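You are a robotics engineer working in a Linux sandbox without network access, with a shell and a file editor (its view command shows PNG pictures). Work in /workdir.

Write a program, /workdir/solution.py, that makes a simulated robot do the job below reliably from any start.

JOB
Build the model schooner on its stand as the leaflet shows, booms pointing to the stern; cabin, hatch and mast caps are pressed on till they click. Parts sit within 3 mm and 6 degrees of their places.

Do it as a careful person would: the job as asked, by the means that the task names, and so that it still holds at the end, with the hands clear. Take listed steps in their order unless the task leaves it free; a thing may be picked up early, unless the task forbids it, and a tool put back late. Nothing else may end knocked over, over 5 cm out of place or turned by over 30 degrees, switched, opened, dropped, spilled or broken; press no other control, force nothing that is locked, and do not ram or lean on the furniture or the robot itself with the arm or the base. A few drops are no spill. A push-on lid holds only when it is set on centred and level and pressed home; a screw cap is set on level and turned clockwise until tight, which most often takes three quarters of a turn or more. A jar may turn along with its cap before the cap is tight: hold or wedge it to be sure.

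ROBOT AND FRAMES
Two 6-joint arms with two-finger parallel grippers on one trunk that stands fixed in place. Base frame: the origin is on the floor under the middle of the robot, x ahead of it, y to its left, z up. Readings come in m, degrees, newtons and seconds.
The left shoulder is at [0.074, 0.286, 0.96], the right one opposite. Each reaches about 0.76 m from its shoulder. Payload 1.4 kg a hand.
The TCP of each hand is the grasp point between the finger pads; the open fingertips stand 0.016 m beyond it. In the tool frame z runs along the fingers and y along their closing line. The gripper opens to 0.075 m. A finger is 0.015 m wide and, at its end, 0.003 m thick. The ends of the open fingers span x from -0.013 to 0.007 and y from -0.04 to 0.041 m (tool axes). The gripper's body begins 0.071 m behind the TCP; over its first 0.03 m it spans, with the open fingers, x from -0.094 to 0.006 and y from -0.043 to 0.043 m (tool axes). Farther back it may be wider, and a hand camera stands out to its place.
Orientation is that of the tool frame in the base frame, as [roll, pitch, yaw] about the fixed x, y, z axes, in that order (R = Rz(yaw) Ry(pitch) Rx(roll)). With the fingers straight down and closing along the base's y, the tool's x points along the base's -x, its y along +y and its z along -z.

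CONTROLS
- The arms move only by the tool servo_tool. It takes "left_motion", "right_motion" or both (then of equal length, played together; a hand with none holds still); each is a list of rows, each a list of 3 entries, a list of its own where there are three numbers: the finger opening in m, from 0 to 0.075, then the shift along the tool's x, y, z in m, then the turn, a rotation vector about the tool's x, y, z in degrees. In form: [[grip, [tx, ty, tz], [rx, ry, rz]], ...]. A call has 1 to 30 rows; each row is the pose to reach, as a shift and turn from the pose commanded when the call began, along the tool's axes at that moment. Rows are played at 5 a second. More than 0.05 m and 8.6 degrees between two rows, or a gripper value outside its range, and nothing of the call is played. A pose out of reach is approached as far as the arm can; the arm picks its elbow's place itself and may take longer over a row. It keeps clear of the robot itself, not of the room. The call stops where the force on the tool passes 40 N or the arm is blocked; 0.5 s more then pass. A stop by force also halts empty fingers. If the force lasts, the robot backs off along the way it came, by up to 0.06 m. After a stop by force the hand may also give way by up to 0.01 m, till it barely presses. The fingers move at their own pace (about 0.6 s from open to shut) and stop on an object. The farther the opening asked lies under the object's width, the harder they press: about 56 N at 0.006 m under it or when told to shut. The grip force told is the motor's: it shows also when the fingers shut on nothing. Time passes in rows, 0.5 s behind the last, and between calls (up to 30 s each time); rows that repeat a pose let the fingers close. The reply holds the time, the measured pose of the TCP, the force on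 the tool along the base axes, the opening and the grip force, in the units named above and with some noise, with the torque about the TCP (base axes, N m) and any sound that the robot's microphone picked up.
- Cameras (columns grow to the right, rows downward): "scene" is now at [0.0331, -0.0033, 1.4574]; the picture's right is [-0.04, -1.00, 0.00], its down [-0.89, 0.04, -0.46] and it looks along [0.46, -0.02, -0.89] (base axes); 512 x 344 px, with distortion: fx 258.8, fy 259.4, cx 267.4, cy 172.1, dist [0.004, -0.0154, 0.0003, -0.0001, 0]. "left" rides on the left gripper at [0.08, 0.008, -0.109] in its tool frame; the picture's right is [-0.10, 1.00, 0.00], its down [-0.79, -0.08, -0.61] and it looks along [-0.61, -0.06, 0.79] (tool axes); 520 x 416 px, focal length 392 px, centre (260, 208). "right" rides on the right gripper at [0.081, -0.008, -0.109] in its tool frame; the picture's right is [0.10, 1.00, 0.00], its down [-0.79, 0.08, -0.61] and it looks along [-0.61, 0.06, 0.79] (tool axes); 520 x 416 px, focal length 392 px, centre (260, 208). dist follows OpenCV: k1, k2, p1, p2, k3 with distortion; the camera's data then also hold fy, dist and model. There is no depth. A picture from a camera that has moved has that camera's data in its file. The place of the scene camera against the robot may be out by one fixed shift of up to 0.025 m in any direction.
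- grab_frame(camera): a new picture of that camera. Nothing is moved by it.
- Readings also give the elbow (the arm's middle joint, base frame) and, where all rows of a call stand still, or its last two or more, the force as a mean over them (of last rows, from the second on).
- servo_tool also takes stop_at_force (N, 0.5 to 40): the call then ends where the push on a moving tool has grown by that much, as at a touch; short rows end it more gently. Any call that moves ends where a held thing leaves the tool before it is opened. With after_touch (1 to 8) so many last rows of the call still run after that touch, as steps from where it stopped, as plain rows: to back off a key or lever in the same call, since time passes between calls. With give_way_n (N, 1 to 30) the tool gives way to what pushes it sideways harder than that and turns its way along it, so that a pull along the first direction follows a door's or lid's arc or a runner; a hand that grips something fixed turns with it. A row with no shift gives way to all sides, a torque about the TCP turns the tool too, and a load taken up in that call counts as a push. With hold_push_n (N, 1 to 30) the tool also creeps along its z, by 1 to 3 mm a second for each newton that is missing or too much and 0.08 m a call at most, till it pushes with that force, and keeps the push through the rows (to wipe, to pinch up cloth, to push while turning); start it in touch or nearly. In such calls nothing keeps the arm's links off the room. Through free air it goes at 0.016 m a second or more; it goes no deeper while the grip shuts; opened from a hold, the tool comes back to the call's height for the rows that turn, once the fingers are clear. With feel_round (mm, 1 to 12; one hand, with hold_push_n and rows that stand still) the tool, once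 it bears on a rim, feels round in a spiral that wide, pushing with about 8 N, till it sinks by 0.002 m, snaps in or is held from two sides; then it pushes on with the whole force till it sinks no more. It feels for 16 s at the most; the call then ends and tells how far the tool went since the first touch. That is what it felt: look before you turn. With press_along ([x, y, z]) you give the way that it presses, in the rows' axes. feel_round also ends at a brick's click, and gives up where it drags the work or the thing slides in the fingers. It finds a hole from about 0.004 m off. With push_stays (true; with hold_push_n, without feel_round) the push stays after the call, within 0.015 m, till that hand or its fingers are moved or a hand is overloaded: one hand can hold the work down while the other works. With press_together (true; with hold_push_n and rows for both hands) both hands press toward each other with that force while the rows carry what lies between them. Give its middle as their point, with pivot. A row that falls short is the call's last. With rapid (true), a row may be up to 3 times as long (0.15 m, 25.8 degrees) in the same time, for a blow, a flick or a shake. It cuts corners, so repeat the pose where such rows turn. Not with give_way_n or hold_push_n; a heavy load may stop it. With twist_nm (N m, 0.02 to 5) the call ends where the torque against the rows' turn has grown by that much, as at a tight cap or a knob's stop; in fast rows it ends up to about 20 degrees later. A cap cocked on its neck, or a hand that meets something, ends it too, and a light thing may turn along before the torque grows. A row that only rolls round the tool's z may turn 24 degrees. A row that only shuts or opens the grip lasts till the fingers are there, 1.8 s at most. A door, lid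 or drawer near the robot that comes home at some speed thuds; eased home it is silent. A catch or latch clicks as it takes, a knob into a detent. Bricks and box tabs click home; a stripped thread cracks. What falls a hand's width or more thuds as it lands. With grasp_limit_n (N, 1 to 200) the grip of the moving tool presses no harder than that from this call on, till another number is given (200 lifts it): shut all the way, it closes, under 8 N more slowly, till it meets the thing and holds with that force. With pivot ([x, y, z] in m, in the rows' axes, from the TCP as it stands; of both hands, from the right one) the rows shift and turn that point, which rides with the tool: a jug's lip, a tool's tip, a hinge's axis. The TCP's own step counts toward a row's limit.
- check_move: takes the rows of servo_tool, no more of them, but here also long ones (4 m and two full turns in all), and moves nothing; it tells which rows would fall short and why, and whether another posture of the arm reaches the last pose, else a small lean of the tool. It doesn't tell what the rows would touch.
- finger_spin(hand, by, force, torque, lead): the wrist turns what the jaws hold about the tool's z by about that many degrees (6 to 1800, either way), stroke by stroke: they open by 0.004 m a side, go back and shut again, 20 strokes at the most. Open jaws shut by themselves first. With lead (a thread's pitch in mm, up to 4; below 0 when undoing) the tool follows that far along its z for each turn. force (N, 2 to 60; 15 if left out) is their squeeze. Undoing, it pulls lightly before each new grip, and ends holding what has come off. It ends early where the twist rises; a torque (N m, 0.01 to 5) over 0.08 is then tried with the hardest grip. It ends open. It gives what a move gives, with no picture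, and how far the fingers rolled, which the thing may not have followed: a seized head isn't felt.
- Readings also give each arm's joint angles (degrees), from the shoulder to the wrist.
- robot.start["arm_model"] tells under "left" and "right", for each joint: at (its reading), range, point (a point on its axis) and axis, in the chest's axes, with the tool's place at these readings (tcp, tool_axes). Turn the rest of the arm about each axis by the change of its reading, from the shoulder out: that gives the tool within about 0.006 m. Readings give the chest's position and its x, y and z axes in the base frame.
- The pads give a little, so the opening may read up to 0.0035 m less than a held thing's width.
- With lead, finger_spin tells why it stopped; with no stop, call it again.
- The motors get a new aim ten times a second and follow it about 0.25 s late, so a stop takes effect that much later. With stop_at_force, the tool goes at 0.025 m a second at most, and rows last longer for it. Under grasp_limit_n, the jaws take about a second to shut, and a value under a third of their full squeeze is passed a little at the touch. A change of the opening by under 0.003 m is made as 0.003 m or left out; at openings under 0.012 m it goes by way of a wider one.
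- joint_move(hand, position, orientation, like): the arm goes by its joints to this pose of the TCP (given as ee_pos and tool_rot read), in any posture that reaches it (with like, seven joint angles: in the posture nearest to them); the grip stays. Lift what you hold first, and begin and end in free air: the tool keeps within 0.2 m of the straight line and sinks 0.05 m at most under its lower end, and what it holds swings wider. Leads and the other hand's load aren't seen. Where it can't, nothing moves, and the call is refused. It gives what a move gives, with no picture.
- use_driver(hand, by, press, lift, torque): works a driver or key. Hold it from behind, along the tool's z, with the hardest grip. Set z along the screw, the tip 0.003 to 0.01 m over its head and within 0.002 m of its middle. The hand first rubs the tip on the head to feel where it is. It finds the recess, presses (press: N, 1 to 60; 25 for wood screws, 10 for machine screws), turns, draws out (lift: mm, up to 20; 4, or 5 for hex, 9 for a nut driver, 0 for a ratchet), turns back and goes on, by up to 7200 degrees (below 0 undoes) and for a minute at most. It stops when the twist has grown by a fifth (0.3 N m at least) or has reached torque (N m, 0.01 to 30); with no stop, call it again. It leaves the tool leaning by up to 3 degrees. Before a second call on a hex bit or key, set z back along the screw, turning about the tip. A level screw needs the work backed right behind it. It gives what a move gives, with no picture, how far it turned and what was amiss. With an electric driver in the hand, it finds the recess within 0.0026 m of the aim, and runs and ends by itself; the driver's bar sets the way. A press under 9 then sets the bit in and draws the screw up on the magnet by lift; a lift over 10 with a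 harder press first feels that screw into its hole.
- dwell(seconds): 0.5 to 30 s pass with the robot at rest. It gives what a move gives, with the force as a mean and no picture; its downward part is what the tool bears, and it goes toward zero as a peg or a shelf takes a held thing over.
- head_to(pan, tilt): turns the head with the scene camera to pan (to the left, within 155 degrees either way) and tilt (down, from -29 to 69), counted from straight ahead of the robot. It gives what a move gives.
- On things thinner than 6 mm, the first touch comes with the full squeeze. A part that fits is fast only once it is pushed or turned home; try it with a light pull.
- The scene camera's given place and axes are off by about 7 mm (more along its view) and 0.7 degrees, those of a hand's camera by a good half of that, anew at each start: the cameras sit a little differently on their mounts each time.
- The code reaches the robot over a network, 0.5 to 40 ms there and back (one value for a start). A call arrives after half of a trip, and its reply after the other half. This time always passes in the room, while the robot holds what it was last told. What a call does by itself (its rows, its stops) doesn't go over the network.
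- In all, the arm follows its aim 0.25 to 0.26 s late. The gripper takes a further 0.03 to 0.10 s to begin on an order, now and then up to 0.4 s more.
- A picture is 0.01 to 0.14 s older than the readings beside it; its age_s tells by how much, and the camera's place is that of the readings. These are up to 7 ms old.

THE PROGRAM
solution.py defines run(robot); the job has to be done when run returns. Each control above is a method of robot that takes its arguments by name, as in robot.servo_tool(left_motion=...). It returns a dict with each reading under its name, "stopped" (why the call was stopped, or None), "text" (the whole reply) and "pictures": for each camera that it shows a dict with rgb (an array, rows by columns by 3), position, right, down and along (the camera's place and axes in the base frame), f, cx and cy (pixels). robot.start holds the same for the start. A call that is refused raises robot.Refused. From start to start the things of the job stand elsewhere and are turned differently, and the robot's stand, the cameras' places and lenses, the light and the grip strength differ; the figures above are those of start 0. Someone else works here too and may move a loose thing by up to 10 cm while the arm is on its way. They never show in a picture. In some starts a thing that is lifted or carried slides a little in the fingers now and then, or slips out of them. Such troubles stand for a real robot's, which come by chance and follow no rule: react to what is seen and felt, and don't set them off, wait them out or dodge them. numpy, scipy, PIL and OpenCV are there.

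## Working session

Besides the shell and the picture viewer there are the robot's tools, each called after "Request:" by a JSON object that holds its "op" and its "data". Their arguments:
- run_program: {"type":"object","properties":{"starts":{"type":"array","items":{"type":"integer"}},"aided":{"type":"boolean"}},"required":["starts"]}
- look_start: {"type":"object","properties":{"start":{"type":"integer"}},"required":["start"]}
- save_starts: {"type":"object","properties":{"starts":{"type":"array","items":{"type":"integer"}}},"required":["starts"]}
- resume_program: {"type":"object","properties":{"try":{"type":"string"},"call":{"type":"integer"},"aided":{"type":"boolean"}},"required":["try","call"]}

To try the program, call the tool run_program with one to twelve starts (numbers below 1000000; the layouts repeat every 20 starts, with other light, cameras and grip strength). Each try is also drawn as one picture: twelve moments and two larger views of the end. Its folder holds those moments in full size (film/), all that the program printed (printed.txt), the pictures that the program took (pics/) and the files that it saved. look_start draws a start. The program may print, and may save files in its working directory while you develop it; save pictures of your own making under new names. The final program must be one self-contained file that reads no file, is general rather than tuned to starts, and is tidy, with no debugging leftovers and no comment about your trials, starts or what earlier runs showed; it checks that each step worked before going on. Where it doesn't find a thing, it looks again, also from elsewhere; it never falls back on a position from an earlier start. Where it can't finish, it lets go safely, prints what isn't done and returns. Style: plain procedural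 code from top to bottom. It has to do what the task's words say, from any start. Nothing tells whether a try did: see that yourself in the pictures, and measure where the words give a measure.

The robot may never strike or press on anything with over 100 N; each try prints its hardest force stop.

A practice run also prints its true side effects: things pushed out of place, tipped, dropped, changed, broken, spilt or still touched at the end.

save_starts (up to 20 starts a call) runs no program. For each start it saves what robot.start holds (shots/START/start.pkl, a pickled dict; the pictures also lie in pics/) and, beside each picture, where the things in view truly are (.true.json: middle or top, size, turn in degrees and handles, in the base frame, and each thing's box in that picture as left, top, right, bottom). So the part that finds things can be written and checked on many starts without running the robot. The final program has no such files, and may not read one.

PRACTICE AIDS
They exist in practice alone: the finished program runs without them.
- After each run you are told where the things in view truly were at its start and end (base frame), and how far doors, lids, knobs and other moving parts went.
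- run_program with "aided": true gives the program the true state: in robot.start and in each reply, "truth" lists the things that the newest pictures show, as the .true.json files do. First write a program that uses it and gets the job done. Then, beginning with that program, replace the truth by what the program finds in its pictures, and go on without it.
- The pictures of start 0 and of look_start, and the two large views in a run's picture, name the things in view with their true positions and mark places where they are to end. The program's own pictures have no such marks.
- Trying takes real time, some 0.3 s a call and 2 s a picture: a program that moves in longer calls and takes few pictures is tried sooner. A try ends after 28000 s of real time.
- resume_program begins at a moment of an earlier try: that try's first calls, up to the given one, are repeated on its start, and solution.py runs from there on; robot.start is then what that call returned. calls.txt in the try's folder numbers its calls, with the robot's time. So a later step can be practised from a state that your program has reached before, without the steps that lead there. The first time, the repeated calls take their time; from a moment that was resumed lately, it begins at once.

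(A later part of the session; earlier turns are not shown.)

```bash
cd /workdir; ls runs/014_start114 runs/014_start114/pics | head -20; ls runs/014_start114/pics | wc -l; du -sh runs/014_start114; f=$(ls runs/014_start114/pics/*left.json | tail -1); cat $f; df -h . | tail -1
```

```text
runs/014_start114:
calls.txt
film
film.png
log.pkl
pics
printed.txt
shots.pkl
solution.py

runs/014_start114/pics:
000_left.json
000_left.png
000_right.json
000_right.png
000_scene.json
000_scene.png
003_left.json
003_left.png
007_right.json
170
38M	runs/014_start114
{"position": [0.4259, 0.1443, 0.9387], "right": [0.9981, -0.0411, 0.0452], "down": [-0.0603, -0.5348, 0.8428], "along": [-0.0106, -0.844, -0.5362], "f": 392.5, "cx": 260.0, "cy": 208.0, "age_s": 0.076}/dev/vda        252G  4.8G   77G   6% /
```

```bash
cd /workdir; ls; wc -l src/*.py; cat build.sh
```

```text
__pycache__
build.sh
bundle.py
cal1.py
cal2.py
cal3.py
dev.py
devlog.py
diag.py
draw.py
exp.py
exp2.py
exp3.py
exp4.py
exp5.py
exp6.py
exp7.py
exp8.py
extra_models.py
fake.py
fake0.py
fake1.py
fitg.py
jl.py
kin.py
kin_test.py
lg.py
lib0.py
model.py
mont.py
moves.py
oracle.py
pics
rect.py
replay.py
rot.py
rp.py
runs
sh.py
shots
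show.py
shv.py
solution.py
src
src_v1
start0
t1.py
t10.py
t11.py
t12.py
t13.py
t14.py
t15.py
t16.py
t17.py
t18.py
t19.py
t2.py
t20.py
t21.py
t22.py
t23.py
t24.py
t25.py
t26.py
t27.py
t28.py
t29.py
t3.py
t30.py
t31.py
t32.py
t33.py
t34.py
t35.py
t36.py
t37.py
t4.py
t40.py
t41.py
t5.py
t6.py
t7.py
t8.py
t9.py
top.py
v
   216 src/a_geom.py
   115 src/b_parts.py
    86 src/c_arm.py
   208 src/d_vision.py
   325 src/e_world.py
   321 src/f_motion.py
   259 src/g_find.py
   324 src/h_plan.py
   384 src/i_work.py
   384 src/j_main.py
  2622 total
#!/bin/bash
# build.sh dev [sim-time limit] | build.sh final
cd /workdir
if [ "$1" = final ]; then cat src/*.py | grep -v '#D$' > solution.py
else (cat src/*.py devlog.py; echo "LIMIT = ${2:-0}") > solution.py; fi
python -m py_compile solution.py && wc -l solution.py
```

```bash
cd /workdir; cat src/a_geom.py src/b_parts.py
```

```text
"""Builds the model schooner on its stand with a two-armed robot."""
import itertools
import math

import cv2
import numpy as np
from scipy.linalg import block_diag
from scipy.spatial import ConvexHull
from scipy.spatial.transform import Rotation

MM = 0.001
DEG = np.pi / 180
X, Y, Z = np.eye(3)
WEIGHT_OF_WOOD = 6e-6  # newtons per cubic millimetre


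class Record:
    """Named values that belong together."""

    def __init__(self, **values):
        vars(self).update(values)


class Trouble(Exception):
    """A step didn't work as planned."""


class NoRoute(Trouble):
    """No grip gets a part from where it is to where it should go."""


# ---------------------------------------------------------------- poses

def turn(vector):
    return cv2.Rodrigues(np.asarray(vector, float))[0]


def turn_of(matrix):
    sine = np.array([matrix[2, 1] - matrix[1, 2], matrix[0, 2] - matrix[2, 0], matrix[1, 0] - matrix[0, 1]]) / 2
    size, cosine = np.linalg.norm(sine), (np.trace(matrix) - 1) / 2
    if cosine < -0.9:
        return Rotation.from_matrix(matrix).as_rotvec()
    return sine * (np.arctan2(size, cosine) / size if size > 1e-12 else 1)


def frame(place=(0, 0, 0), axes=None):
    pose = np.eye(4)
    pose[:3, 3] = place
    if axes is not None:
        pose[:3, :3] = axes
    return pose


def inverse(pose):
    return frame(-pose[:3, :3].T @ pose[:3, 3], pose[:3, :3].T)


def carry(pose, points):
    return np.asarray(points) @ pose[:3, :3].T + pose[:3, 3]


def shifted(pose, shift):
    return frame(pose[:3, 3] + shift, pose[:3, :3])


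def nudged(pose, step):
    """The pose shifted by step[:3] and turned by step[3:], along the axes it is given in."""
    return frame(pose[:3, 3] + step[:3], turn(step[3:]) @ pose[:3, :3])


def step_between(start, end):
    return np.concatenate([end[:3, 3] - start[:3, 3], turn_of(end[:3, :3] @ start[:3, :3].T)])


def lever(arm):
    """Turns a nudge about one point into the same nudge about a point that far from it."""
    matrix = np.eye(6)
    matrix[:3, 3:] = [[0, arm[2], -arm[1]], [-arm[2], 0, arm[0]], [arm[1], -arm[0], 0]]
    return matrix


def both(axes):
    """Turns both halves of a nudge by these axes."""
    matrix = np.zeros((6, 6))
    matrix[:3, :3] = matrix[3:, 3:] = axes
    return matrix


def norm(vector):
    return float(np.linalg.norm(vector))


def unit(vector):
    return np.asarray(vector, float) / max(norm(vector), 1e-12)


def heading(vector):
    return np.arctan2(vector[1], vector[0])


def wrap(angle):
    return (angle + np.pi) % (2 * np.pi) - np.pi


def spread(shift_mm, turn_deg):
    """The covariance of a pose from the standard deviations of its three shifts and three turns."""
    return np.diag(np.concatenate([np.broadcast_to(shift_mm, 3) * MM, np.broadcast_to(turn_deg, 3) * DEG]) ** 2)


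# ---------------------------------------------------------------- shapes, given in mm

def box(xs, ys, zs):
    return np.array(list(itertools.product(xs, ys, zs)), float)


def lathe(profile, at=(0, 0), sides=20):
    """Corner points of a round body from its (height, radius) profile."""
    angles = (np.arange(sides) + 0.5) * 2 * np.pi / sides
    grow = 2 / (1 + np.cos(np.pi / sides))
    return np.array([(at[0] + grow * r * np.cos(a), at[1] + grow * r * np.sin(a), z) for z, r in profile for a in angles])


def square(profile, at=(0, 0)):
    return np.vstack([box((at[0] - r, at[0] + r), (at[1] - r, at[1] + r), (z,)) for z, r in profile])


def rod(start, end, radius):
    axis = np.subtract(end, start)
    axes = Rotation.align_vectors([axis], [Z])[0].as_matrix()
    return lathe([(0, radius), (norm(axis), radius)], sides=10) @ axes.T + start


def ring_mark(centre, radius, normal=Z, corners=16):
    """Outline of a hole or a painted spot; with four corners it is a square of that half width."""
    angles = (np.arange(corners) + 0.5) * 2 * np.pi / corners
    first = X if abs(normal[0]) < 0.5 else Y
    radius = radius * (2 ** 0.5 if corners == 4 else 1.01)
    points = centre + radius * (np.outer(np.cos(angles), first) + np.outer(np.sin(angles), np.cross(normal, first)))
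    return points, np.asarray(normal, float)


def skin_points(hull, pitch):
    """Points spread over the faces of a convex hull, each with its normal."""
    random, triangles = np.random.default_rng(0), hull.points[hull.simplices]
    areas = np.linalg.norm(np.cross(triangles[:, 1] - triangles[:, 0], triangles[:, 2] - triangles[:, 0]), axis=1)
    picks = random.choice(len(areas), min(math.ceil(hull.area / pitch ** 2), 400), p=areas / areas.sum())
    return [(random.dirichlet(np.ones(3)) @ triangles[k], hull.equations[k, :3]) for k in picks]


def make_shape(bodies, marks=(), step=2.0, creases=True):
    """A shape from convex bodies (points, colour) and dark marks, with points along all edges."""
    edges, solids, skin = [], [], []
    for points, colour in bodies:
        hull = ConvexHull(points)
        planes, face = np.unique(hull.equations.round(5) + 0.0, axis=0, return_inverse=True)
        face = face.ravel()
        for i, (corners, beside) in enumerate(zip(hull.simplices, hull.neighbors)):
            for k, j in enumerate(beside):
                if j > i and face[i] != face[j]:
                    a, b = np.delete(corners, k)
                    first, second = planes[face[i], :3], planes[face[j], :3]
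                    edges.append((points[a], points[b], first, second, int(creases and first @ second < 0.75), len(solids)))
        skin += [(*point * MM, *normal, len(solids)) for point, normal in skin_points(hull, 1.6 * step)]
        solids.append(Record(points=points[hull.vertices] * MM, planes=planes * (1, 1, 1, MM), colour=colour,
                             weight=hull.volume * WEIGHT_OF_WOOD))
    for points, normal in marks:
        edges += [(a, b, normal, normal, 2, -1) for a, b in zip(points, np.roll(points, -1, 0))]
    rows = []
    for a, b, first, second, kind, owner in edges:
        length = norm(b - a)
        pitch = min(step, 2.0) if kind == 2 else step
        count = max(1, round(length / pitch))
        for t in (np.arange(count) + 0.5) / count:
            rows.append([*(a + t * (b - a)) * MM, *(b - a) / length, *first, *second, kind, min(1, length / pitch), owner])
    rows = np.array(rows)
    corners = np.vstack([solid.points for solid in solids])
    centre = (corners.min(0) + corners.max(0)) / 2
    shape = Record(solids=solids, marks=[(points * MM, normal) for points, normal in marks], corners=corners,
                   centre=centre, radius=np.linalg.norm(corners - centre, axis=1).max(),
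                   planes=np.vstack([solid.planes for solid in solids]),
                   starts=np.cumsum([0] + [len(solid.planes) for solid in solids[:-1]]))
    heights = np.maximum.reduceat(rows[:, :3] @ shape.planes[:, :3].T + shape.planes[:, 3], shape.starts, axis=1)
    owners = rows[:, 14].astype(int)
    alike = np.array([[i != j and a.colour == b.colour for j, b in enumerate(solids)] for i, a in enumerate(solids)])
    seams = ((heights < 0.05 * MM) & alike[owners]).any(1) & (owners >= 0)
    rows = rows[(heights.min(1) > -0.2 * MM) & ~seams]
    shape.points, shape.tangents, shape.first, shape.second = (rows[:, k:k + 3] for k in (0, 3, 6, 9))
    shape.kinds, shape.shares, shape.owners = rows[:, 12], rows[:, 13], rows[:, 14].astype(int)
    shape.skin = np.array(skin)
    cloud = np.vstack([corners, shape.points])
    shape.cloud = cloud[np.unique(np.floor(cloud / (min(step, 3) * MM)), axis=0, return_index=True)[1]]
    return shape


def clearance(shape, points):
    """A lower bound of each point's distance from the shape; negative inside."""
    heights = points @ shape.planes[:, :3].T + shape.planes[:, 3]
    return np.maximum.reduceat(heights, shape.starts, axis=1).min(1)


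def hidden_by(shape, points, eye, margin):
    """Which points the shape, grown by the margin, hides from the eye."""
    rays = eye - points
    along = np.clip(((shape.centre - points) * rays).sum(1) / (rays * rays).sum(1), 0, 1)
    near = np.linalg.norm(points + along[:, None] * rays - shape.centre, axis=1) < shape.radius + 2 * MM
    hidden = np.zeros(len(points), bool)
    if near.any():
        a = points[near] @ shape.planes[:, :3].T + shape.planes[:, 3] - margin
        drop = a - (shape.planes[:, :3] @ eye + shape.planes[:, 3] - margin)
        crossing = a / np.where(np.abs(drop) < 1e-12, 1e-12, drop)
        enter = np.maximum.reduceat(np.where(drop >= 0, crossing, 0), shape.starts, axis=1)
        leave = np.minimum.reduceat(np.where(drop < 0, crossing, 1), shape.starts, axis=1)
        hidden[near] = (np.maximum(enter, 0) < np.minimum(leave, 1)).any(1)
    return hidden


# ---------------------------------------------------------------- the kit, in mm; x points to the bow

TABLE = 0.74
TRAY_TOP = TABLE + 24 * MM
STATIONS = np.array([0, 0.076, 0.162, 0.293, 0.48, 0.631, 0.736, 0.818, 0.893, 1])
BEAMS = np.array([0.563, 0.709, 0.849, 0.972, 1, 0.966, 0.854, 0.685, 0.459, 0.037])
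STERN_PIN, MAIN_MAST, FORE_MAST = -72.0, -36.0, 40.0
KEEL_LEVEL, PIN_TOP, COLLAR, MAST_TOP = 27, 107.8, 26.3, 128
PIN_HOLES = [(STERN_PIN, 0, 3.9, 16), (0, 0, 2.9, 16)]
MAST_HOLES = [(MAIN_MAST, 0, 3.9, 16), (FORE_MAST, 0, 3.9, 16)]
PEG_HOLES = [(-114.5, 0, 2.95, 4), (66, 12, 2.7, 16), (66, -12, 2.7, 16), (91, 0, 2.95, 4), (112, 0, 2.95, 4)]
PLANKS = {  # underside and top as (stern, length, beam), thickness, colour, holes
    "keel": ((-91, 150, 18), (-99.9, 179.4, 25.9), 12, "black", PIN_HOLES),
    "red plank": ((-100.2, 179, 24), (-110.7, 209.8, 42.7), 12, "red", PIN_HOLES),
    "white plank": ((-111.2, 209.7, 42), (-120.2, 234, 52.7), 12, "white", PIN_HOLES),
    "yellow plank": ((-119, 232, 51), (-126.9, 251.3, 56.3), 12, "yellow", PIN_HOLES),
    "blue plank": ((-126.4, 249.5, 55), (-132, 263.9, 57.9), 12, "blue", PIN_HOLES + MAST_HOLES),
    "deck": ((-131.5, 262.5, 58.3), (-133.8, 268.3, 58.9), 10, "pale wood", PIN_HOLES + MAST_HOLES + PEG_HOLES),
}
ROUND_PEG = (lathe([(-9, 1.7), (-8, 2.45), (0, 2.45)]), "wood")
SQUARE_PEG = (square([(-9, 1.6), (-8, 2.6), (0, 2.6)]), "wood")
TRAY_HOLES = [(0, 0, 3.9, 16), (0, -55, 3.9, 16), (0, -120, 2.95, 4), (-140, 0, 2.95, 4), (-195, -5, 2.95, 4),
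              (-140, -45, 2.7, 16), (-140, -90, 2.7, 16)]
TRAY_PINS = [(-65, -160), (-65, -70)]


def hole_marks(holes, level):
    return [ring_mark((x, y, level), radius, Z, corners) for x, y, radius, corners in holes]


def plank_shape(underside, top, thickness, colour, holes):
    outline = [(stern + t * length, side * b * beam / 2, z) for t, b in zip(STATIONS, BEAMS) for side in (-1, 1)
               for (stern, length, beam), z in ((underside, 0), (top, thickness))]
    return make_shape([(np.array(outline), colour)], hole_marks(holes, thickness), step=4)


def house_shape(length, width, height, roof, walls, top, hole, portholes=()):
    """A deckhouse whose roof stands out all round, with the hole for a pin in its underside."""
    bodies = [(box((1 - length / 2, length / 2 - 1), (0.9 - width / 2, width / 2 - 0.9), (0, height - roof)), walls),
              (box((-length / 2, length / 2), (-width / 2, width / 2), (height - roof, height)), top)]
    marks = [ring_mark((x, side * (width / 2 - 0.9), 8.5), 2.4, side * Y) for x in portholes for side in (1, -1)]
    return make_shape(bodies, marks + [ring_mark((0, 0, 0), hole, -Z)])


def cloth(corners):
    return np.array([(x, y, z) for x, z in corners for y in (-1.1, 1.1)]), "cloth"


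def gaff_shape(boom, peak, height):
    bodies = [(lathe([(0, 6.85), (77.6, 6.85)]), "cloth"), cloth([(-5, 4), (-boom, 4), (-peak, height), (-5, 72)]),
              (rod((-6, 0, 3.4), (-boom - 1, 0, 3.4), 1.3), "wood"), (rod((-6, 0, 72.4), (-peak, 0, height), 1.85), "wood")]
    return make_shape(bodies, [ring_mark((0, 0, 77.6), 4), ring_mark((0, 0, 0), 4, -Z)], step=2.5)


def helm_shape():
    spokes = [(np.cos(a), np.sin(a)) for a in np.arange(4) * 45 * DEG]
    wheel = [(rod((-7.4, -10 * a, 12 - 10 * b), (-7.4, 10 * a, 12 + 10 * b), 0.8), "brass") for a, b in spokes]
    wheel.append((lathe([(-8.4, 7.5), (-6.5, 7.5)])[:, (2, 1, 0)] + (0, 0, 12), "brass"))
    shape = make_shape([(square([(0, 5.4), (16, 5.4)]), "wood"), SQUARE_PEG, *wheel], step=1.5)
    shape.shares *= np.where(shape.owners < 2, 1, 0.3)
    return shape


SHAPES = {name: plank_shape(*sizes) for name, sizes in PLANKS.items()} | {
    "stand": make_shape([(box((-105.5, 93.5), (-41.8, 41.8), (0, 14.8)), "dark wood")]
                        + [(lathe([(14.8, 7.6), (KEEL_LEVEL, 7.6)], (x, 0)), "brass") for x in (STERN_PIN, 0)]
                        + [(lathe([(KEEL_LEVEL, r), (105.5, r), (PIN_TOP, r - 1.4)], (x, 0)), "wood")
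                           for x, r in ((STERN_PIN, 3.8), (0, 2.75))], step=3),
    "tray": make_shape([(np.vstack([box((-272, 22), (-180, 30), (-24, 0)), box((-275, 25), (-177, 27), (-24, 0))]), "pale wood")]
                       + [(lathe([(0, 3.5), (27, 3.5)], pin), "wood") for pin in TRAY_PINS], hole_marks(TRAY_HOLES, 0), step=5),
    "cabin": house_shape(37.8, 33.5, 17.8, 2.5, "white", "red", 3.7, (-8, 8)),
    "hatch": house_shape(27.5, 31.3, 12.8, 1.8, "green", "green", 2.9),
    "bowsprit": make_shape([(np.vstack([box((-11.9, 12.5), (-5.05, 5.05), (0, 9.9)), box((56,), (-2.55, 2.55), (0, 9.9))]), "white"),
                            SQUARE_PEG], step=1.5),
    "cask": make_shape([(lathe([(0, 5.7), (3.7, 6.85), (13, 6.85), (16.7, 5.7)]), "dark wood"), ROUND_PEG], step=1.5),
    "helm": helm_shape(),
    "mast": make_shape([(lathe([(0, 6.25), (COLLAR, 6.25)]), "wood"), (lathe([(-21, 2.7), (-19.5, 3.75), (0, 3.75)]), "wood"),
                        (lathe([(COLLAR, 3.75), (MAST_TOP - 1.7, 3.75), (MAST_TOP - 0.3, 2.4)]), "wood")]),
    "jib": make_shape([(square([(0, 5.4), (25, 5.4)]), "wood"), SQUARE_PEG, cloth([(-23.3, 24.9), (59, 24.9), (-29.3, 112)]),
                       (rod((-24, 0, 24), (59.5, 0, 24), 1.3), "wood")], step=2.5),
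    "small gaff": gaff_shape(58, 43, 94.8),
    "large gaff": gaff_shape(88, 65.3, 103.8),
    "cap": make_shape([(lathe([(0, 7.3), (7.1, 7.3), (11.4, 7), (14.6, 3.3)]), "brass")], [ring_mark((0, 0, 0), 3.9, -Z)], step=1.5),
}
SHAPES["leaflet"] = make_shape([(box((0, 2), (-212, 212), (1, 301)) @ turn(Y * 30.5 * DEG).T, "white")], step=10)
RESTS = {  # the ways a part lies on a flat top besides upright, as roll and pitch in degrees
    "cask": [(0, 93), (180, 0)], "cap": [(0, 90)], "helm": [(0, -90), (0, 90)], "mast": [(0, 91.5)],
    "bowsprit": [(0, 9), (90, 3), (-90, 3), (180, 0)], "jib": [(93, 0), (-93, 0)],
    "cabin": [(86, 0), (0, 86), (180, 0)], "hatch": [(85, 0), (0, 85), (180, 0)],
    "small gaff": [(90, -4), (-90, -4)], "large gaff": [(90, -3), (-90, -3)]}
NEVER_UPRIGHT = ("helm", "bowsprit", "mast", "jib")
ROUND = ("cask", "cap", "mast")
SEATS = {  # part, what it sits on, where on that, how far it slides on or in, and the step of the leaflet
    name: (name, "stand", (0, 0, KEEL_LEVEL + 12 * k), PIN_TOP - KEEL_LEVEL - 12 * k, 2 + k) for k, name in enumerate(PLANKS)} | {
    "cabin": ("cabin", "deck", (STERN_PIN, 0, 10), 11, 8), "hatch": ("hatch", "deck", (0, 0, 10), 11, 8),
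    "helm": ("helm", "deck", (-114.5, 0, 10), 9, 9), "bowsprit": ("bowsprit", "deck", (112, 0, 10), 9, 9),
    "port cask": ("cask", "deck", (66, 12, 10), 9, 9), "starboard cask": ("cask", "deck", (66, -12, 10), 9, 9),
    "main mast": ("mast", "deck", (MAIN_MAST, 0, 10), 21, 10), "foremast": ("mast", "deck", (FORE_MAST, 0, 10), 21, 10),
    "jib": ("jib", "deck", (91, 0, 10), 9, 11), "small gaff": ("small gaff", "foremast", (0, 0, COLLAR), MAST_TOP - COLLAR, 11),
    "large gaff": ("large gaff", "main mast", (0, 0, COLLAR), MAST_TOP - COLLAR, 11),
    "main cap": ("cap", "main mast", (0, 0, MAST_TOP - 10), 10, 12), "fore cap": ("cap", "foremast", (0, 0, MAST_TOP - 10), 10, 12)}
CLICKING = ("cabin", "hatch", "cap")
BORES = {"mast": 3.9, "cask": 2.7, "helm": 2.95, "bowsprit": 2.95, "jib": 2.95}


def rests_of(name):
    return [turn(Y * pitch * DEG) @ turn(X * roll * DEG) for roll, pitch in [(0, 0)] * (name not in NEVER_UPRIGHT) + RESTS.get(name, [])]


def resting(name, axes, place):
    """The pose of a part, turned that way, whose middle is over this place on a flat top."""
    shape = SHAPES[name]
    return frame(place - (*(axes @ shape.centre)[:2], (shape.corners @ axes[2]).min()), axes)
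```

```bash
cd /workdir; cat src/c_arm.py src/d_vision.py
```

```text
# ---------------------------------------------------------------- the arms

HANDS = ("left", "right")
SIDE = {"left": 1, "right": -1}
OTHER = {"left": "right", "right": "left"}
SHOULDERS = {hand: frame((0.06, 0.3 * SIDE[hand], 0.96)) for hand in HANDS}
UPPER_ARM, FOREARM, WRIST = 0.264, (0.245, 0, 0.06), 0.074
JOINTS = [((0, 0, 0), Z), ((0.02, 0, 0), Y), ((0, 0, UPPER_ARM), Y), (FOREARM, Y), ((WRIST, 0, 0), Z), ((0, 0, 0), X)]
FLANGE = frame((0.1664, 0, -0.044), turn(Y * 90 * DEG))
LOWEST, HIGHEST = np.array([[-100, -70, -62, -84, -84, -114], [100, 110, 80, 84, 84, 114]]) * DEG
LEVERS = np.array([0.55, 0.55, 0.45, 0.27, 0.2, 0.12])
MASSES = [(1, 1.47, (0, 0, 0.132)), (2, 0.98, (0.122, 0, 0.03)), (3, 0.87, (0.066, 0, 0)), (5, 0.8, (0.075, 0, -0.012))]
STIFFNESS = np.array([80, 80, 80, 10, 10, 10])  # newton metres per radian
FRICTION = np.array([[0.16, 0.17, 0.08, 0.12, 0.34, 0.18],  # how far a joint trails its aim, in degrees
                     [0, 0.048, 0.035, 0.1, 0.1, 0]]) * DEG  # and how much more for each newton metre that it bears
PARKED = np.array([0, -25, 5, 35, 0, 0]) * DEG
DOWN = turn(Y * np.pi)
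OPEN = 0.075


def camera_mount(hand):
    along = unit((-0.61, -0.0598 * SIDE[hand], 0.79))
    right = unit(np.cross(np.cross(along, (-0.0975 * SIDE[hand], 0.9952, 0)), along))
    return frame((0.08, 0.008 * SIDE[hand], -0.109), np.array([right, np.cross(along, right), along]).T)


def link_poses(base, q):
    """The poses of the six links and of the tool."""
    poses = [base]
    for (offset, axis), angle in zip(JOINTS, q):
        poses.append(poses[-1] @ frame(offset, turn(axis * angle)))
    return [*poses[1:], poses[-1] @ FLANGE]


def joints_for(base, tool):
    """The joint angles for a pose of the tool, or for many; beyond its reach the arm is stretched toward it."""
    x, y, z, _ = np.moveaxis(inverse(base) @ tool @ inverse(FLANGE), (-2, -1), (0, 1))
    yaw = np.arctan2(y[3], x[3])
    ahead, aside = np.cos(yaw) * x + np.sin(yaw) * y, np.cos(yaw) * y - np.sin(yaw) * x
    pitch = np.arctan2(-z[0], ahead[0])
    out, up = ahead[3] - JOINTS[1][0][0] - WRIST * np.cos(pitch), z[3] + WRIST * np.sin(pitch)
    length = math.hypot(*FOREARM)
    bend = np.arccos(np.clip((out ** 2 + up ** 2 - UPPER_ARM ** 2 - length ** 2) / (2 * UPPER_ARM * length), -1, 1))
    shoulder = np.arctan2(out, up) - np.arctan2(length * np.sin(bend), UPPER_ARM + length * np.cos(bend))
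    elbow = bend - math.atan2(FOREARM[0], FOREARM[2])
    return np.stack([yaw, shoulder, elbow, wrap(pitch - shoulder - elbow),
                     np.arctan2(aside[0], np.hypot(aside[1], aside[2])), np.arctan2(-aside[2], aside[1])], -1)


def joint_effects(q):
    """How each joint nudges the tool, and the weight that each joint bears."""
    poses = link_poses(np.eye(4), q)
    axes = np.array([pose[:3, :3] @ axis for pose, (_, axis) in zip(poses, JOINTS)])
    points = np.array([pose[:3, 3] for pose in poses[:6]])
    torques = sum((np.arange(6) <= link) * (np.cross(carry(poses[link], centre) - points, -9.81 * mass * Z) * axes).sum(1)
                  for link, mass, centre in MASSES)
    return np.vstack([np.cross(axes, poses[6][:3, 3] - points).T, axes.T]), torques


def finger_bodies(side, opening=0.0):
    levels = [(16, -5, 0, 0, 2.7), (-11, -32, 0, 1.2, 7.6), (-47, -70, 3, 6, 22.6), (-64, -94, 4, 6, 25)]
    sections = [np.array([(7, front, z), (7, outer, z), (heel, back, z), (heel, outer, z)]) + Y * opening / 2
                for z, heel, front, back, outer in levels]
    return [(np.vstack(pair) * (1, side, 1), "black") for pair in zip(sections, sections[1:])]


def block(xs, ys, zs, step=15):
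    return make_shape([(box(xs, ys, zs), "black")], step=step)


FINGERS = {side: make_shape(finger_bodies(side), step=5) for side in (1, -1)}
OPEN_FINGERS = make_shape(finger_bodies(1, OPEN / MM) + finger_bodies(-1, OPEN / MM), creases=False)
OPEN_FINGERS.shares *= OPEN_FINGERS.points[:, 2] > -44 * MM
PALM = block((-94, 9), (-45, 45), (-100, -62))
MOTOR = block((-82, -6), (-38, 38), (-200, -100))
CAMERA_STALK = {hand: block((0, 101), (8 * SIDE[hand] - 15, 8 * SIDE[hand] + 15), (-138, -99)) for hand in HANDS}
LINKS = {1: block((-35, 35), (-45, 45), (0, 300), 30), 2: block((-35, 280), (-42, 42), (0, 95), 30),
         3: block((-35, 108), (-45, 45), (-38, 85), 30)}
PLATFORM = (block((-200, 164), (-424, 424), (800, 867), 12), np.eye(4))


def gripper(tool, opening):
    """The fingers and the palm of a hand, as (shape, pose) pairs."""
    return [(FINGERS[side], tool @ frame(Y * side * opening / 2)) for side in (1, -1)] + [(PALM, tool)]


# ---------------------------------------------------------------- fitting shapes to pictures

def make_view(picture):
    """A picture without distortion; its pose and what blocks its sight are set by the caller."""
    rgb, focal, centre = picture["rgb"], picture["f"], np.array([picture["cx"], picture["cy"]]) - 0.5
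    if "dist" in picture:
        old = np.array([[focal, 0, centre[0]], [0, picture["fy"], centre[1]], [0, 0, 1]])
        new = np.array([[focal, 0, centre[0]], [0, focal, centre[1]], [0, 0, 1]])
        rgb = cv2.undistort(rgb, old, np.asarray(picture["dist"], float), None, new)
    axes = Rotation.from_matrix(np.array([picture["right"], picture["down"], picture["along"]]).T).as_matrix()
    return Record(rgb=rgb, image=cv2.GaussianBlur(rgb.astype(np.float32), (0, 0), 0.6), focal=focal, centre=centre,
                  size=np.array(rgb.shape[1::-1]), pose=frame(picture["position"], axes), blockers=[], fields={})


def project(view, points):
    local = (np.asarray(points) - view.pose[:3, 3]) @ view.pose[:3, :3]
    return local[..., :2] / np.maximum(local[..., 2:], 1e-3) * view.focal + view.centre


def on_level(view, pixels, height):
    """Where the rays through these pixels meet the level plane at that height."""
    flat = (np.asarray(pixels, float) - view.centre) / view.focal
    rays = np.concatenate([flat, np.ones_like(flat[..., :1])], -1) @ view.pose[:3, :3].T
    return view.pose[:3, 3] + rays * (height - view.pose[2, 3]) / np.minimum(rays[..., 2:], -1e-3)


def pixels_at(image, pixels):
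    pixels = np.asarray(pixels, np.float32)
    return cv2.remap(image, pixels[..., 0], pixels[..., 1], cv2.INTER_LINEAR, borderMode=cv2.BORDER_REPLICATE)


def in_the_way(view, points):
    """The blockers that may come between the camera and these points."""
    if not view.blockers or not len(points):
        return []
    middle, eye = points.mean(0), view.pose[:3, 3]
    centres = np.array([pose[:3, :3] @ shape.centre + pose[:3, 3] for shape, pose in view.blockers]) - eye
    along = np.clip(centres @ (middle - eye) / norm(middle - eye) ** 2, 0, 1)
    aside = np.linalg.norm(centres - along[:, None] * (middle - eye), axis=1) - np.linalg.norm(points - middle, axis=1).max()
    return [blocker for blocker, distance in zip(view.blockers, aside) if distance < blocker[0].radius + 0.01]


def in_sight(view, points):
    """Which points show in the view; lying on a blocker doesn't hide them."""
    pixels, rays = project(view, points), view.pose[:3, 3] - points
    seen = ((pixels > 3) & (pixels < view.size - 4)).all(1)
    points = points + rays * 2.2 * MM / np.linalg.norm(rays, axis=1, keepdims=True)
    for shape, pose in in_the_way(view, points[seen]):
        if seen.any():
            back = inverse(pose)
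            seen[seen] = ~hidden_by(shape, carry(back, points[seen]), carry(back, view.pose[:3, 3]), 0.5 * MM)
    return seen


def visible_edges(shape, pose, view):
    """Edge points of the shape that the view shows: their indices, pixels and picture normals."""
    eye = carry(inverse(pose), view.pose[:3, 3])
    rays = eye - shape.points
    rays /= np.linalg.norm(rays, axis=1, keepdims=True)
    first, second = (rays * shape.first).sum(1), (rays * shape.second).sum(1)
    outline = (first > 0) != (second > 0)
    index = np.flatnonzero(outline | ((shape.kinds > 0) & (first > 0.12) & (second > 0.12)))
    index = index[in_sight(view, carry(pose, shape.points[index]))]
    index = index[~hidden_by(shape, shape.points[index], eye, -0.15 * MM)]
    pixels = project(view, carry(pose, shape.points[index]))
    along = project(view, carry(pose, shape.points[index] + shape.tangents[index] * MM)) - pixels
    length = np.linalg.norm(along, axis=1, keepdims=True) + 1e-9
    depth = np.linalg.norm(eye - shape.points[index], axis=1)
    weights = shape.shares[index] * np.minimum(1, length[:, 0] * depth / (view.focal * MM))
    weights *= np.where(outline[index] | (shape.kinds[index] == 2), 1, 0.5)
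    return Record(index=index, pixels=pixels, normals=along[:, ::-1] * (1, -1) / length, weights=weights)


def edge_profiles(view, edges, reach):
    """Edge strength, 0 to 1, across each edge point from -reach to reach pixels in half pixels."""
    offsets = np.arange(-2 * reach - 2, 2 * reach + 3) / 2
    across = edges.pixels[:, None] + offsets[:, None] * edges.normals[:, None]
    along = (edges.normals[:, ::-1] * (1, -1))[:, None] * 1.3
    left, middle, right = (pixels_at(view.image, across + k * along) for k in (-1, 0, 1))
    colours = (left + middle + right) / 3
    level = np.sqrt(colours[:, 2:-2].mean(2) + 15)
    normal = np.linalg.norm(colours[:, 4:] - colours[:, :-4], axis=2)
    lengthwise = np.linalg.norm(right - left, axis=2)[:, 2:-2]
    return np.maximum(normal - 0.35 * lengthwise, 0) / level


def edge_candidates(view, edges, reach):
    """Up to three likely places of each edge along its normal, with their strengths."""
    strength = edge_profiles(view, edges, reach)
    low, middle, high = strength[:, :-2], strength[:, 1:-1], strength[:, 2:]
    peaks = np.where((middle >= low) & (middle > high), middle, 0)
    best = np.argsort(-peaks, axis=1)[:, :3]
    low, middle, high, peaks = (np.take_along_axis(a, best, 1) for a in (low, middle, high, peaks))
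    fraction = np.clip((low - high) / np.minimum(2 * (low - 2 * middle + high), -1e-6), -0.5, 0.5)
    relative = np.sqrt(peaks / (peaks[:, :1] + 1e-6))
    return (best + 1 + fraction) / 2 - reach, peaks ** 2 / (peaks ** 2 + 1.0) * relative


def edge_slopes(view, pose, points, normals):
    """How far each edge point moves along its picture normal with each part of a nudge of the pose."""
    arms = points @ pose[:3, :3].T
    local = (arms + pose[:3, 3] - view.pose[:3, 3]) @ view.pose[:3, :3]
    rate = np.column_stack([normals, -(normals * local[:, :2]).sum(1) / local[:, 2]]) * (view.focal / local[:, 2:])
    rate = rate @ view.pose[:3, :3].T
    return np.hstack([rate, np.cross(arms, rate)])


def fit_shape(shape, guess, view, doubt, reaches=(6, 3, 2), start=None):
    """The pose near the guess that lays the shape's edges on those in the view."""
    pose = guess if start is None else start
    prior = np.linalg.inv(doubt)
    fit = Record(pose=pose, support=0.0, count=0.0, information=np.zeros((6, 6)), pull=np.zeros(6))
    for reach in reaches:
        edges = visible_edges(shape, pose, view)
        if edges.weights.sum() < 2:
            break
        places, strengths = edge_candidates(view, edges, reach)
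        points, rows = shape.points[edges.index], np.arange(len(places))
        for width in np.maximum(reach * np.array([0.6, 0.4, 0.3, 0.22]), 0.7):
            gaps = places - ((project(view, carry(pose, points)) - edges.pixels) * edges.normals).sum(1)[:, None]
            votes = strengths / (1 + (gaps / width) ** 2) ** 2
            pick = votes.argmax(1)
            weights = votes[rows, pick] * edges.weights
            fit.count, fit.support = edges.weights.sum(), weights.sum() / edges.weights.sum()
            weights *= 6 / (1 + weights.sum() / 30)
            slopes = edge_slopes(view, pose, points, edges.normals)
            fit.information, fit.pull = slopes.T @ (slopes * weights[:, None]), slopes.T @ (weights * gaps[rows, pick])
            step = np.linalg.solve(fit.information + prior, fit.pull + prior @ step_between(pose, guess))
            fit.pull -= fit.information @ step
            fit.pose = pose = nudged(pose, step)
    return fit


def edge_field(image, blur):
    """For each pixel how strongly an edge runs in which direction, as three numbers."""
    image = cv2.GaussianBlur(image, (0, 0), 0.7 * blur)
    level = np.sqrt(image.mean(2) + 15)[..., None]
    dx, dy = (cv2.Sobel(image, -1, *order) * (blur / 4) / level for order in ((1, 0), (0, 1)))
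    field = np.dstack([(dx * dx).sum(2), (dx * dy).sum(2), (dy * dy).sum(2)])
    return field / (field[..., :1] + field[..., 2:] + 3.0)


def windows(field, reach):
    """The square round each pixel of the field."""
    padded = np.pad(np.atleast_3d(field), ((reach, reach), (reach, reach), (0, 0)))
    return np.lib.stride_tricks.sliding_window_view(padded, (2 * reach + 1,) * 2, axis=(0, 1))


def edge_scores(squares, edges):
    """How much edge is found under these edge points, for each shift of them."""
    (u, v), (a, b) = edges.pixels.round().astype(int).T, edges.normals.T
    return np.tensordot(np.float32([a * a - 0.3, 2 * a * b, b * b - 0.3] * edges.weights).T, squares[v, u], 2)


def peak_of(scores):
    return np.array(np.unravel_index(scores.argmax(), scores.shape)[::-1])


def shift_scores(view, edges, reach):
    """How much of these edges is found in the view, for each shift of them up to that many pixels."""
    blur = max(1, round(reach / 16))
    if (blur, reach) not in view.fields:
        view.fields = {(blur, reach): windows(edge_field(view.image, blur), reach)}
    return edge_scores(view.fields[blur, reach], edges) / (edges.weights.sum() + 4)


PALETTE = {  # logarithms of red over green, of green over blue and of the brightness; how much the saturation varies
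    "black": (0.05, 0.05, 4.5, 0), "red": (0.8, 0.11, 4.74, 0.2), "white": (0.05, 0.09, 5.35, 0),
    "yellow": (0.19, 1.15, 4.96, 0.2), "blue": (-0.28, -0.42, 4.7, 0.25), "green": (-0.42, 0.52, 4.76, 0.2),
    "pale wood": (0.23, 0.46, 4.97, 0.05), "wood": (0.44, 0.55, 4.6, 0.15), "dark wood": (0.41, 0.31, 4.2, 0.15),
    "brass": (0.35, 0.95, 4.7, 0.22), "cloth": (0.07, 0.14, 5.25, 0), "table": (0.22, 0.3, 4.73, 0.05)}


def likeness(pixels, colour):
    """How well these pixels go with a colour in any light, from 0 to 1."""
    red, green, blue = np.moveaxis(np.log(pixels + 12), -1, 0)
    *mean, varies = PALETTE[colour]
    ways = np.array([(0.05, 0.08, -0.42), (varies * mean[0], varies * mean[1], 0)])
    off = np.stack([red - green, green - blue, (red + green + blue) / 3], -1) - mean - 0.5 * ways[0]
    return np.exp(-(off @ np.linalg.inv(np.diag([0.06, 0.07, 0.2]) ** 2 + ways.T @ ways) * off).sum(-1) / 2)


def colour_share(pixels, colour):
    """How sure it is that these pixels have that colour and don't show the table or the tray; sunlight may bleach any colour."""
    own = likeness(pixels, colour)
    share = own / (own + 0.02 + sum(likeness(pixels, other) for other in ("table", "pale wood") if other != colour))
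    return np.float32(np.maximum(share, 0.6 * (pixels[..., :2].min(-1) > 240)))


def visible_skin(shape, pose, view):
    """The pixels of surface points that the view shows, and their colours."""
    eye = carry(inverse(pose), view.pose[:3, 3])
    rays = eye - shape.skin[:, :3]
    facing = (rays * shape.skin[:, 3:6]).sum(1) / np.linalg.norm(rays, axis=1)
    skin = shape.skin[facing > 0.15 + 0.7 * (np.arange(len(rays)) * 0.618 % 1)]
    skin = skin[in_sight(view, carry(pose, skin[:, :3])) & ~hidden_by(shape, skin[:, :3], eye, -0.15 * MM)]
    return project(view, carry(pose, skin[:, :3])), np.array([solid.colour for solid in shape.solids])[skin[:, 6].astype(int)]


def rate(fit, shape, view):
    """Gives a fit a score for how well its edges and colours suit the view, and a merit for how much of it they explain."""
    pixels, colours = visible_skin(shape, fit.pose, view)
    coloured = sum(colour_share(pixels_at(view.image, pixels[colours == colour][None]), colour).sum() for colour in set(colours))
    fit.score = fit.support * fit.count / (fit.count + 4) + 0.4 * coloured / max(len(pixels), 1)
    fit.merit = (fit.support - 0.25) * fit.count + 0.3 * (coloured - 0.4 * len(pixels))
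    return fit
```

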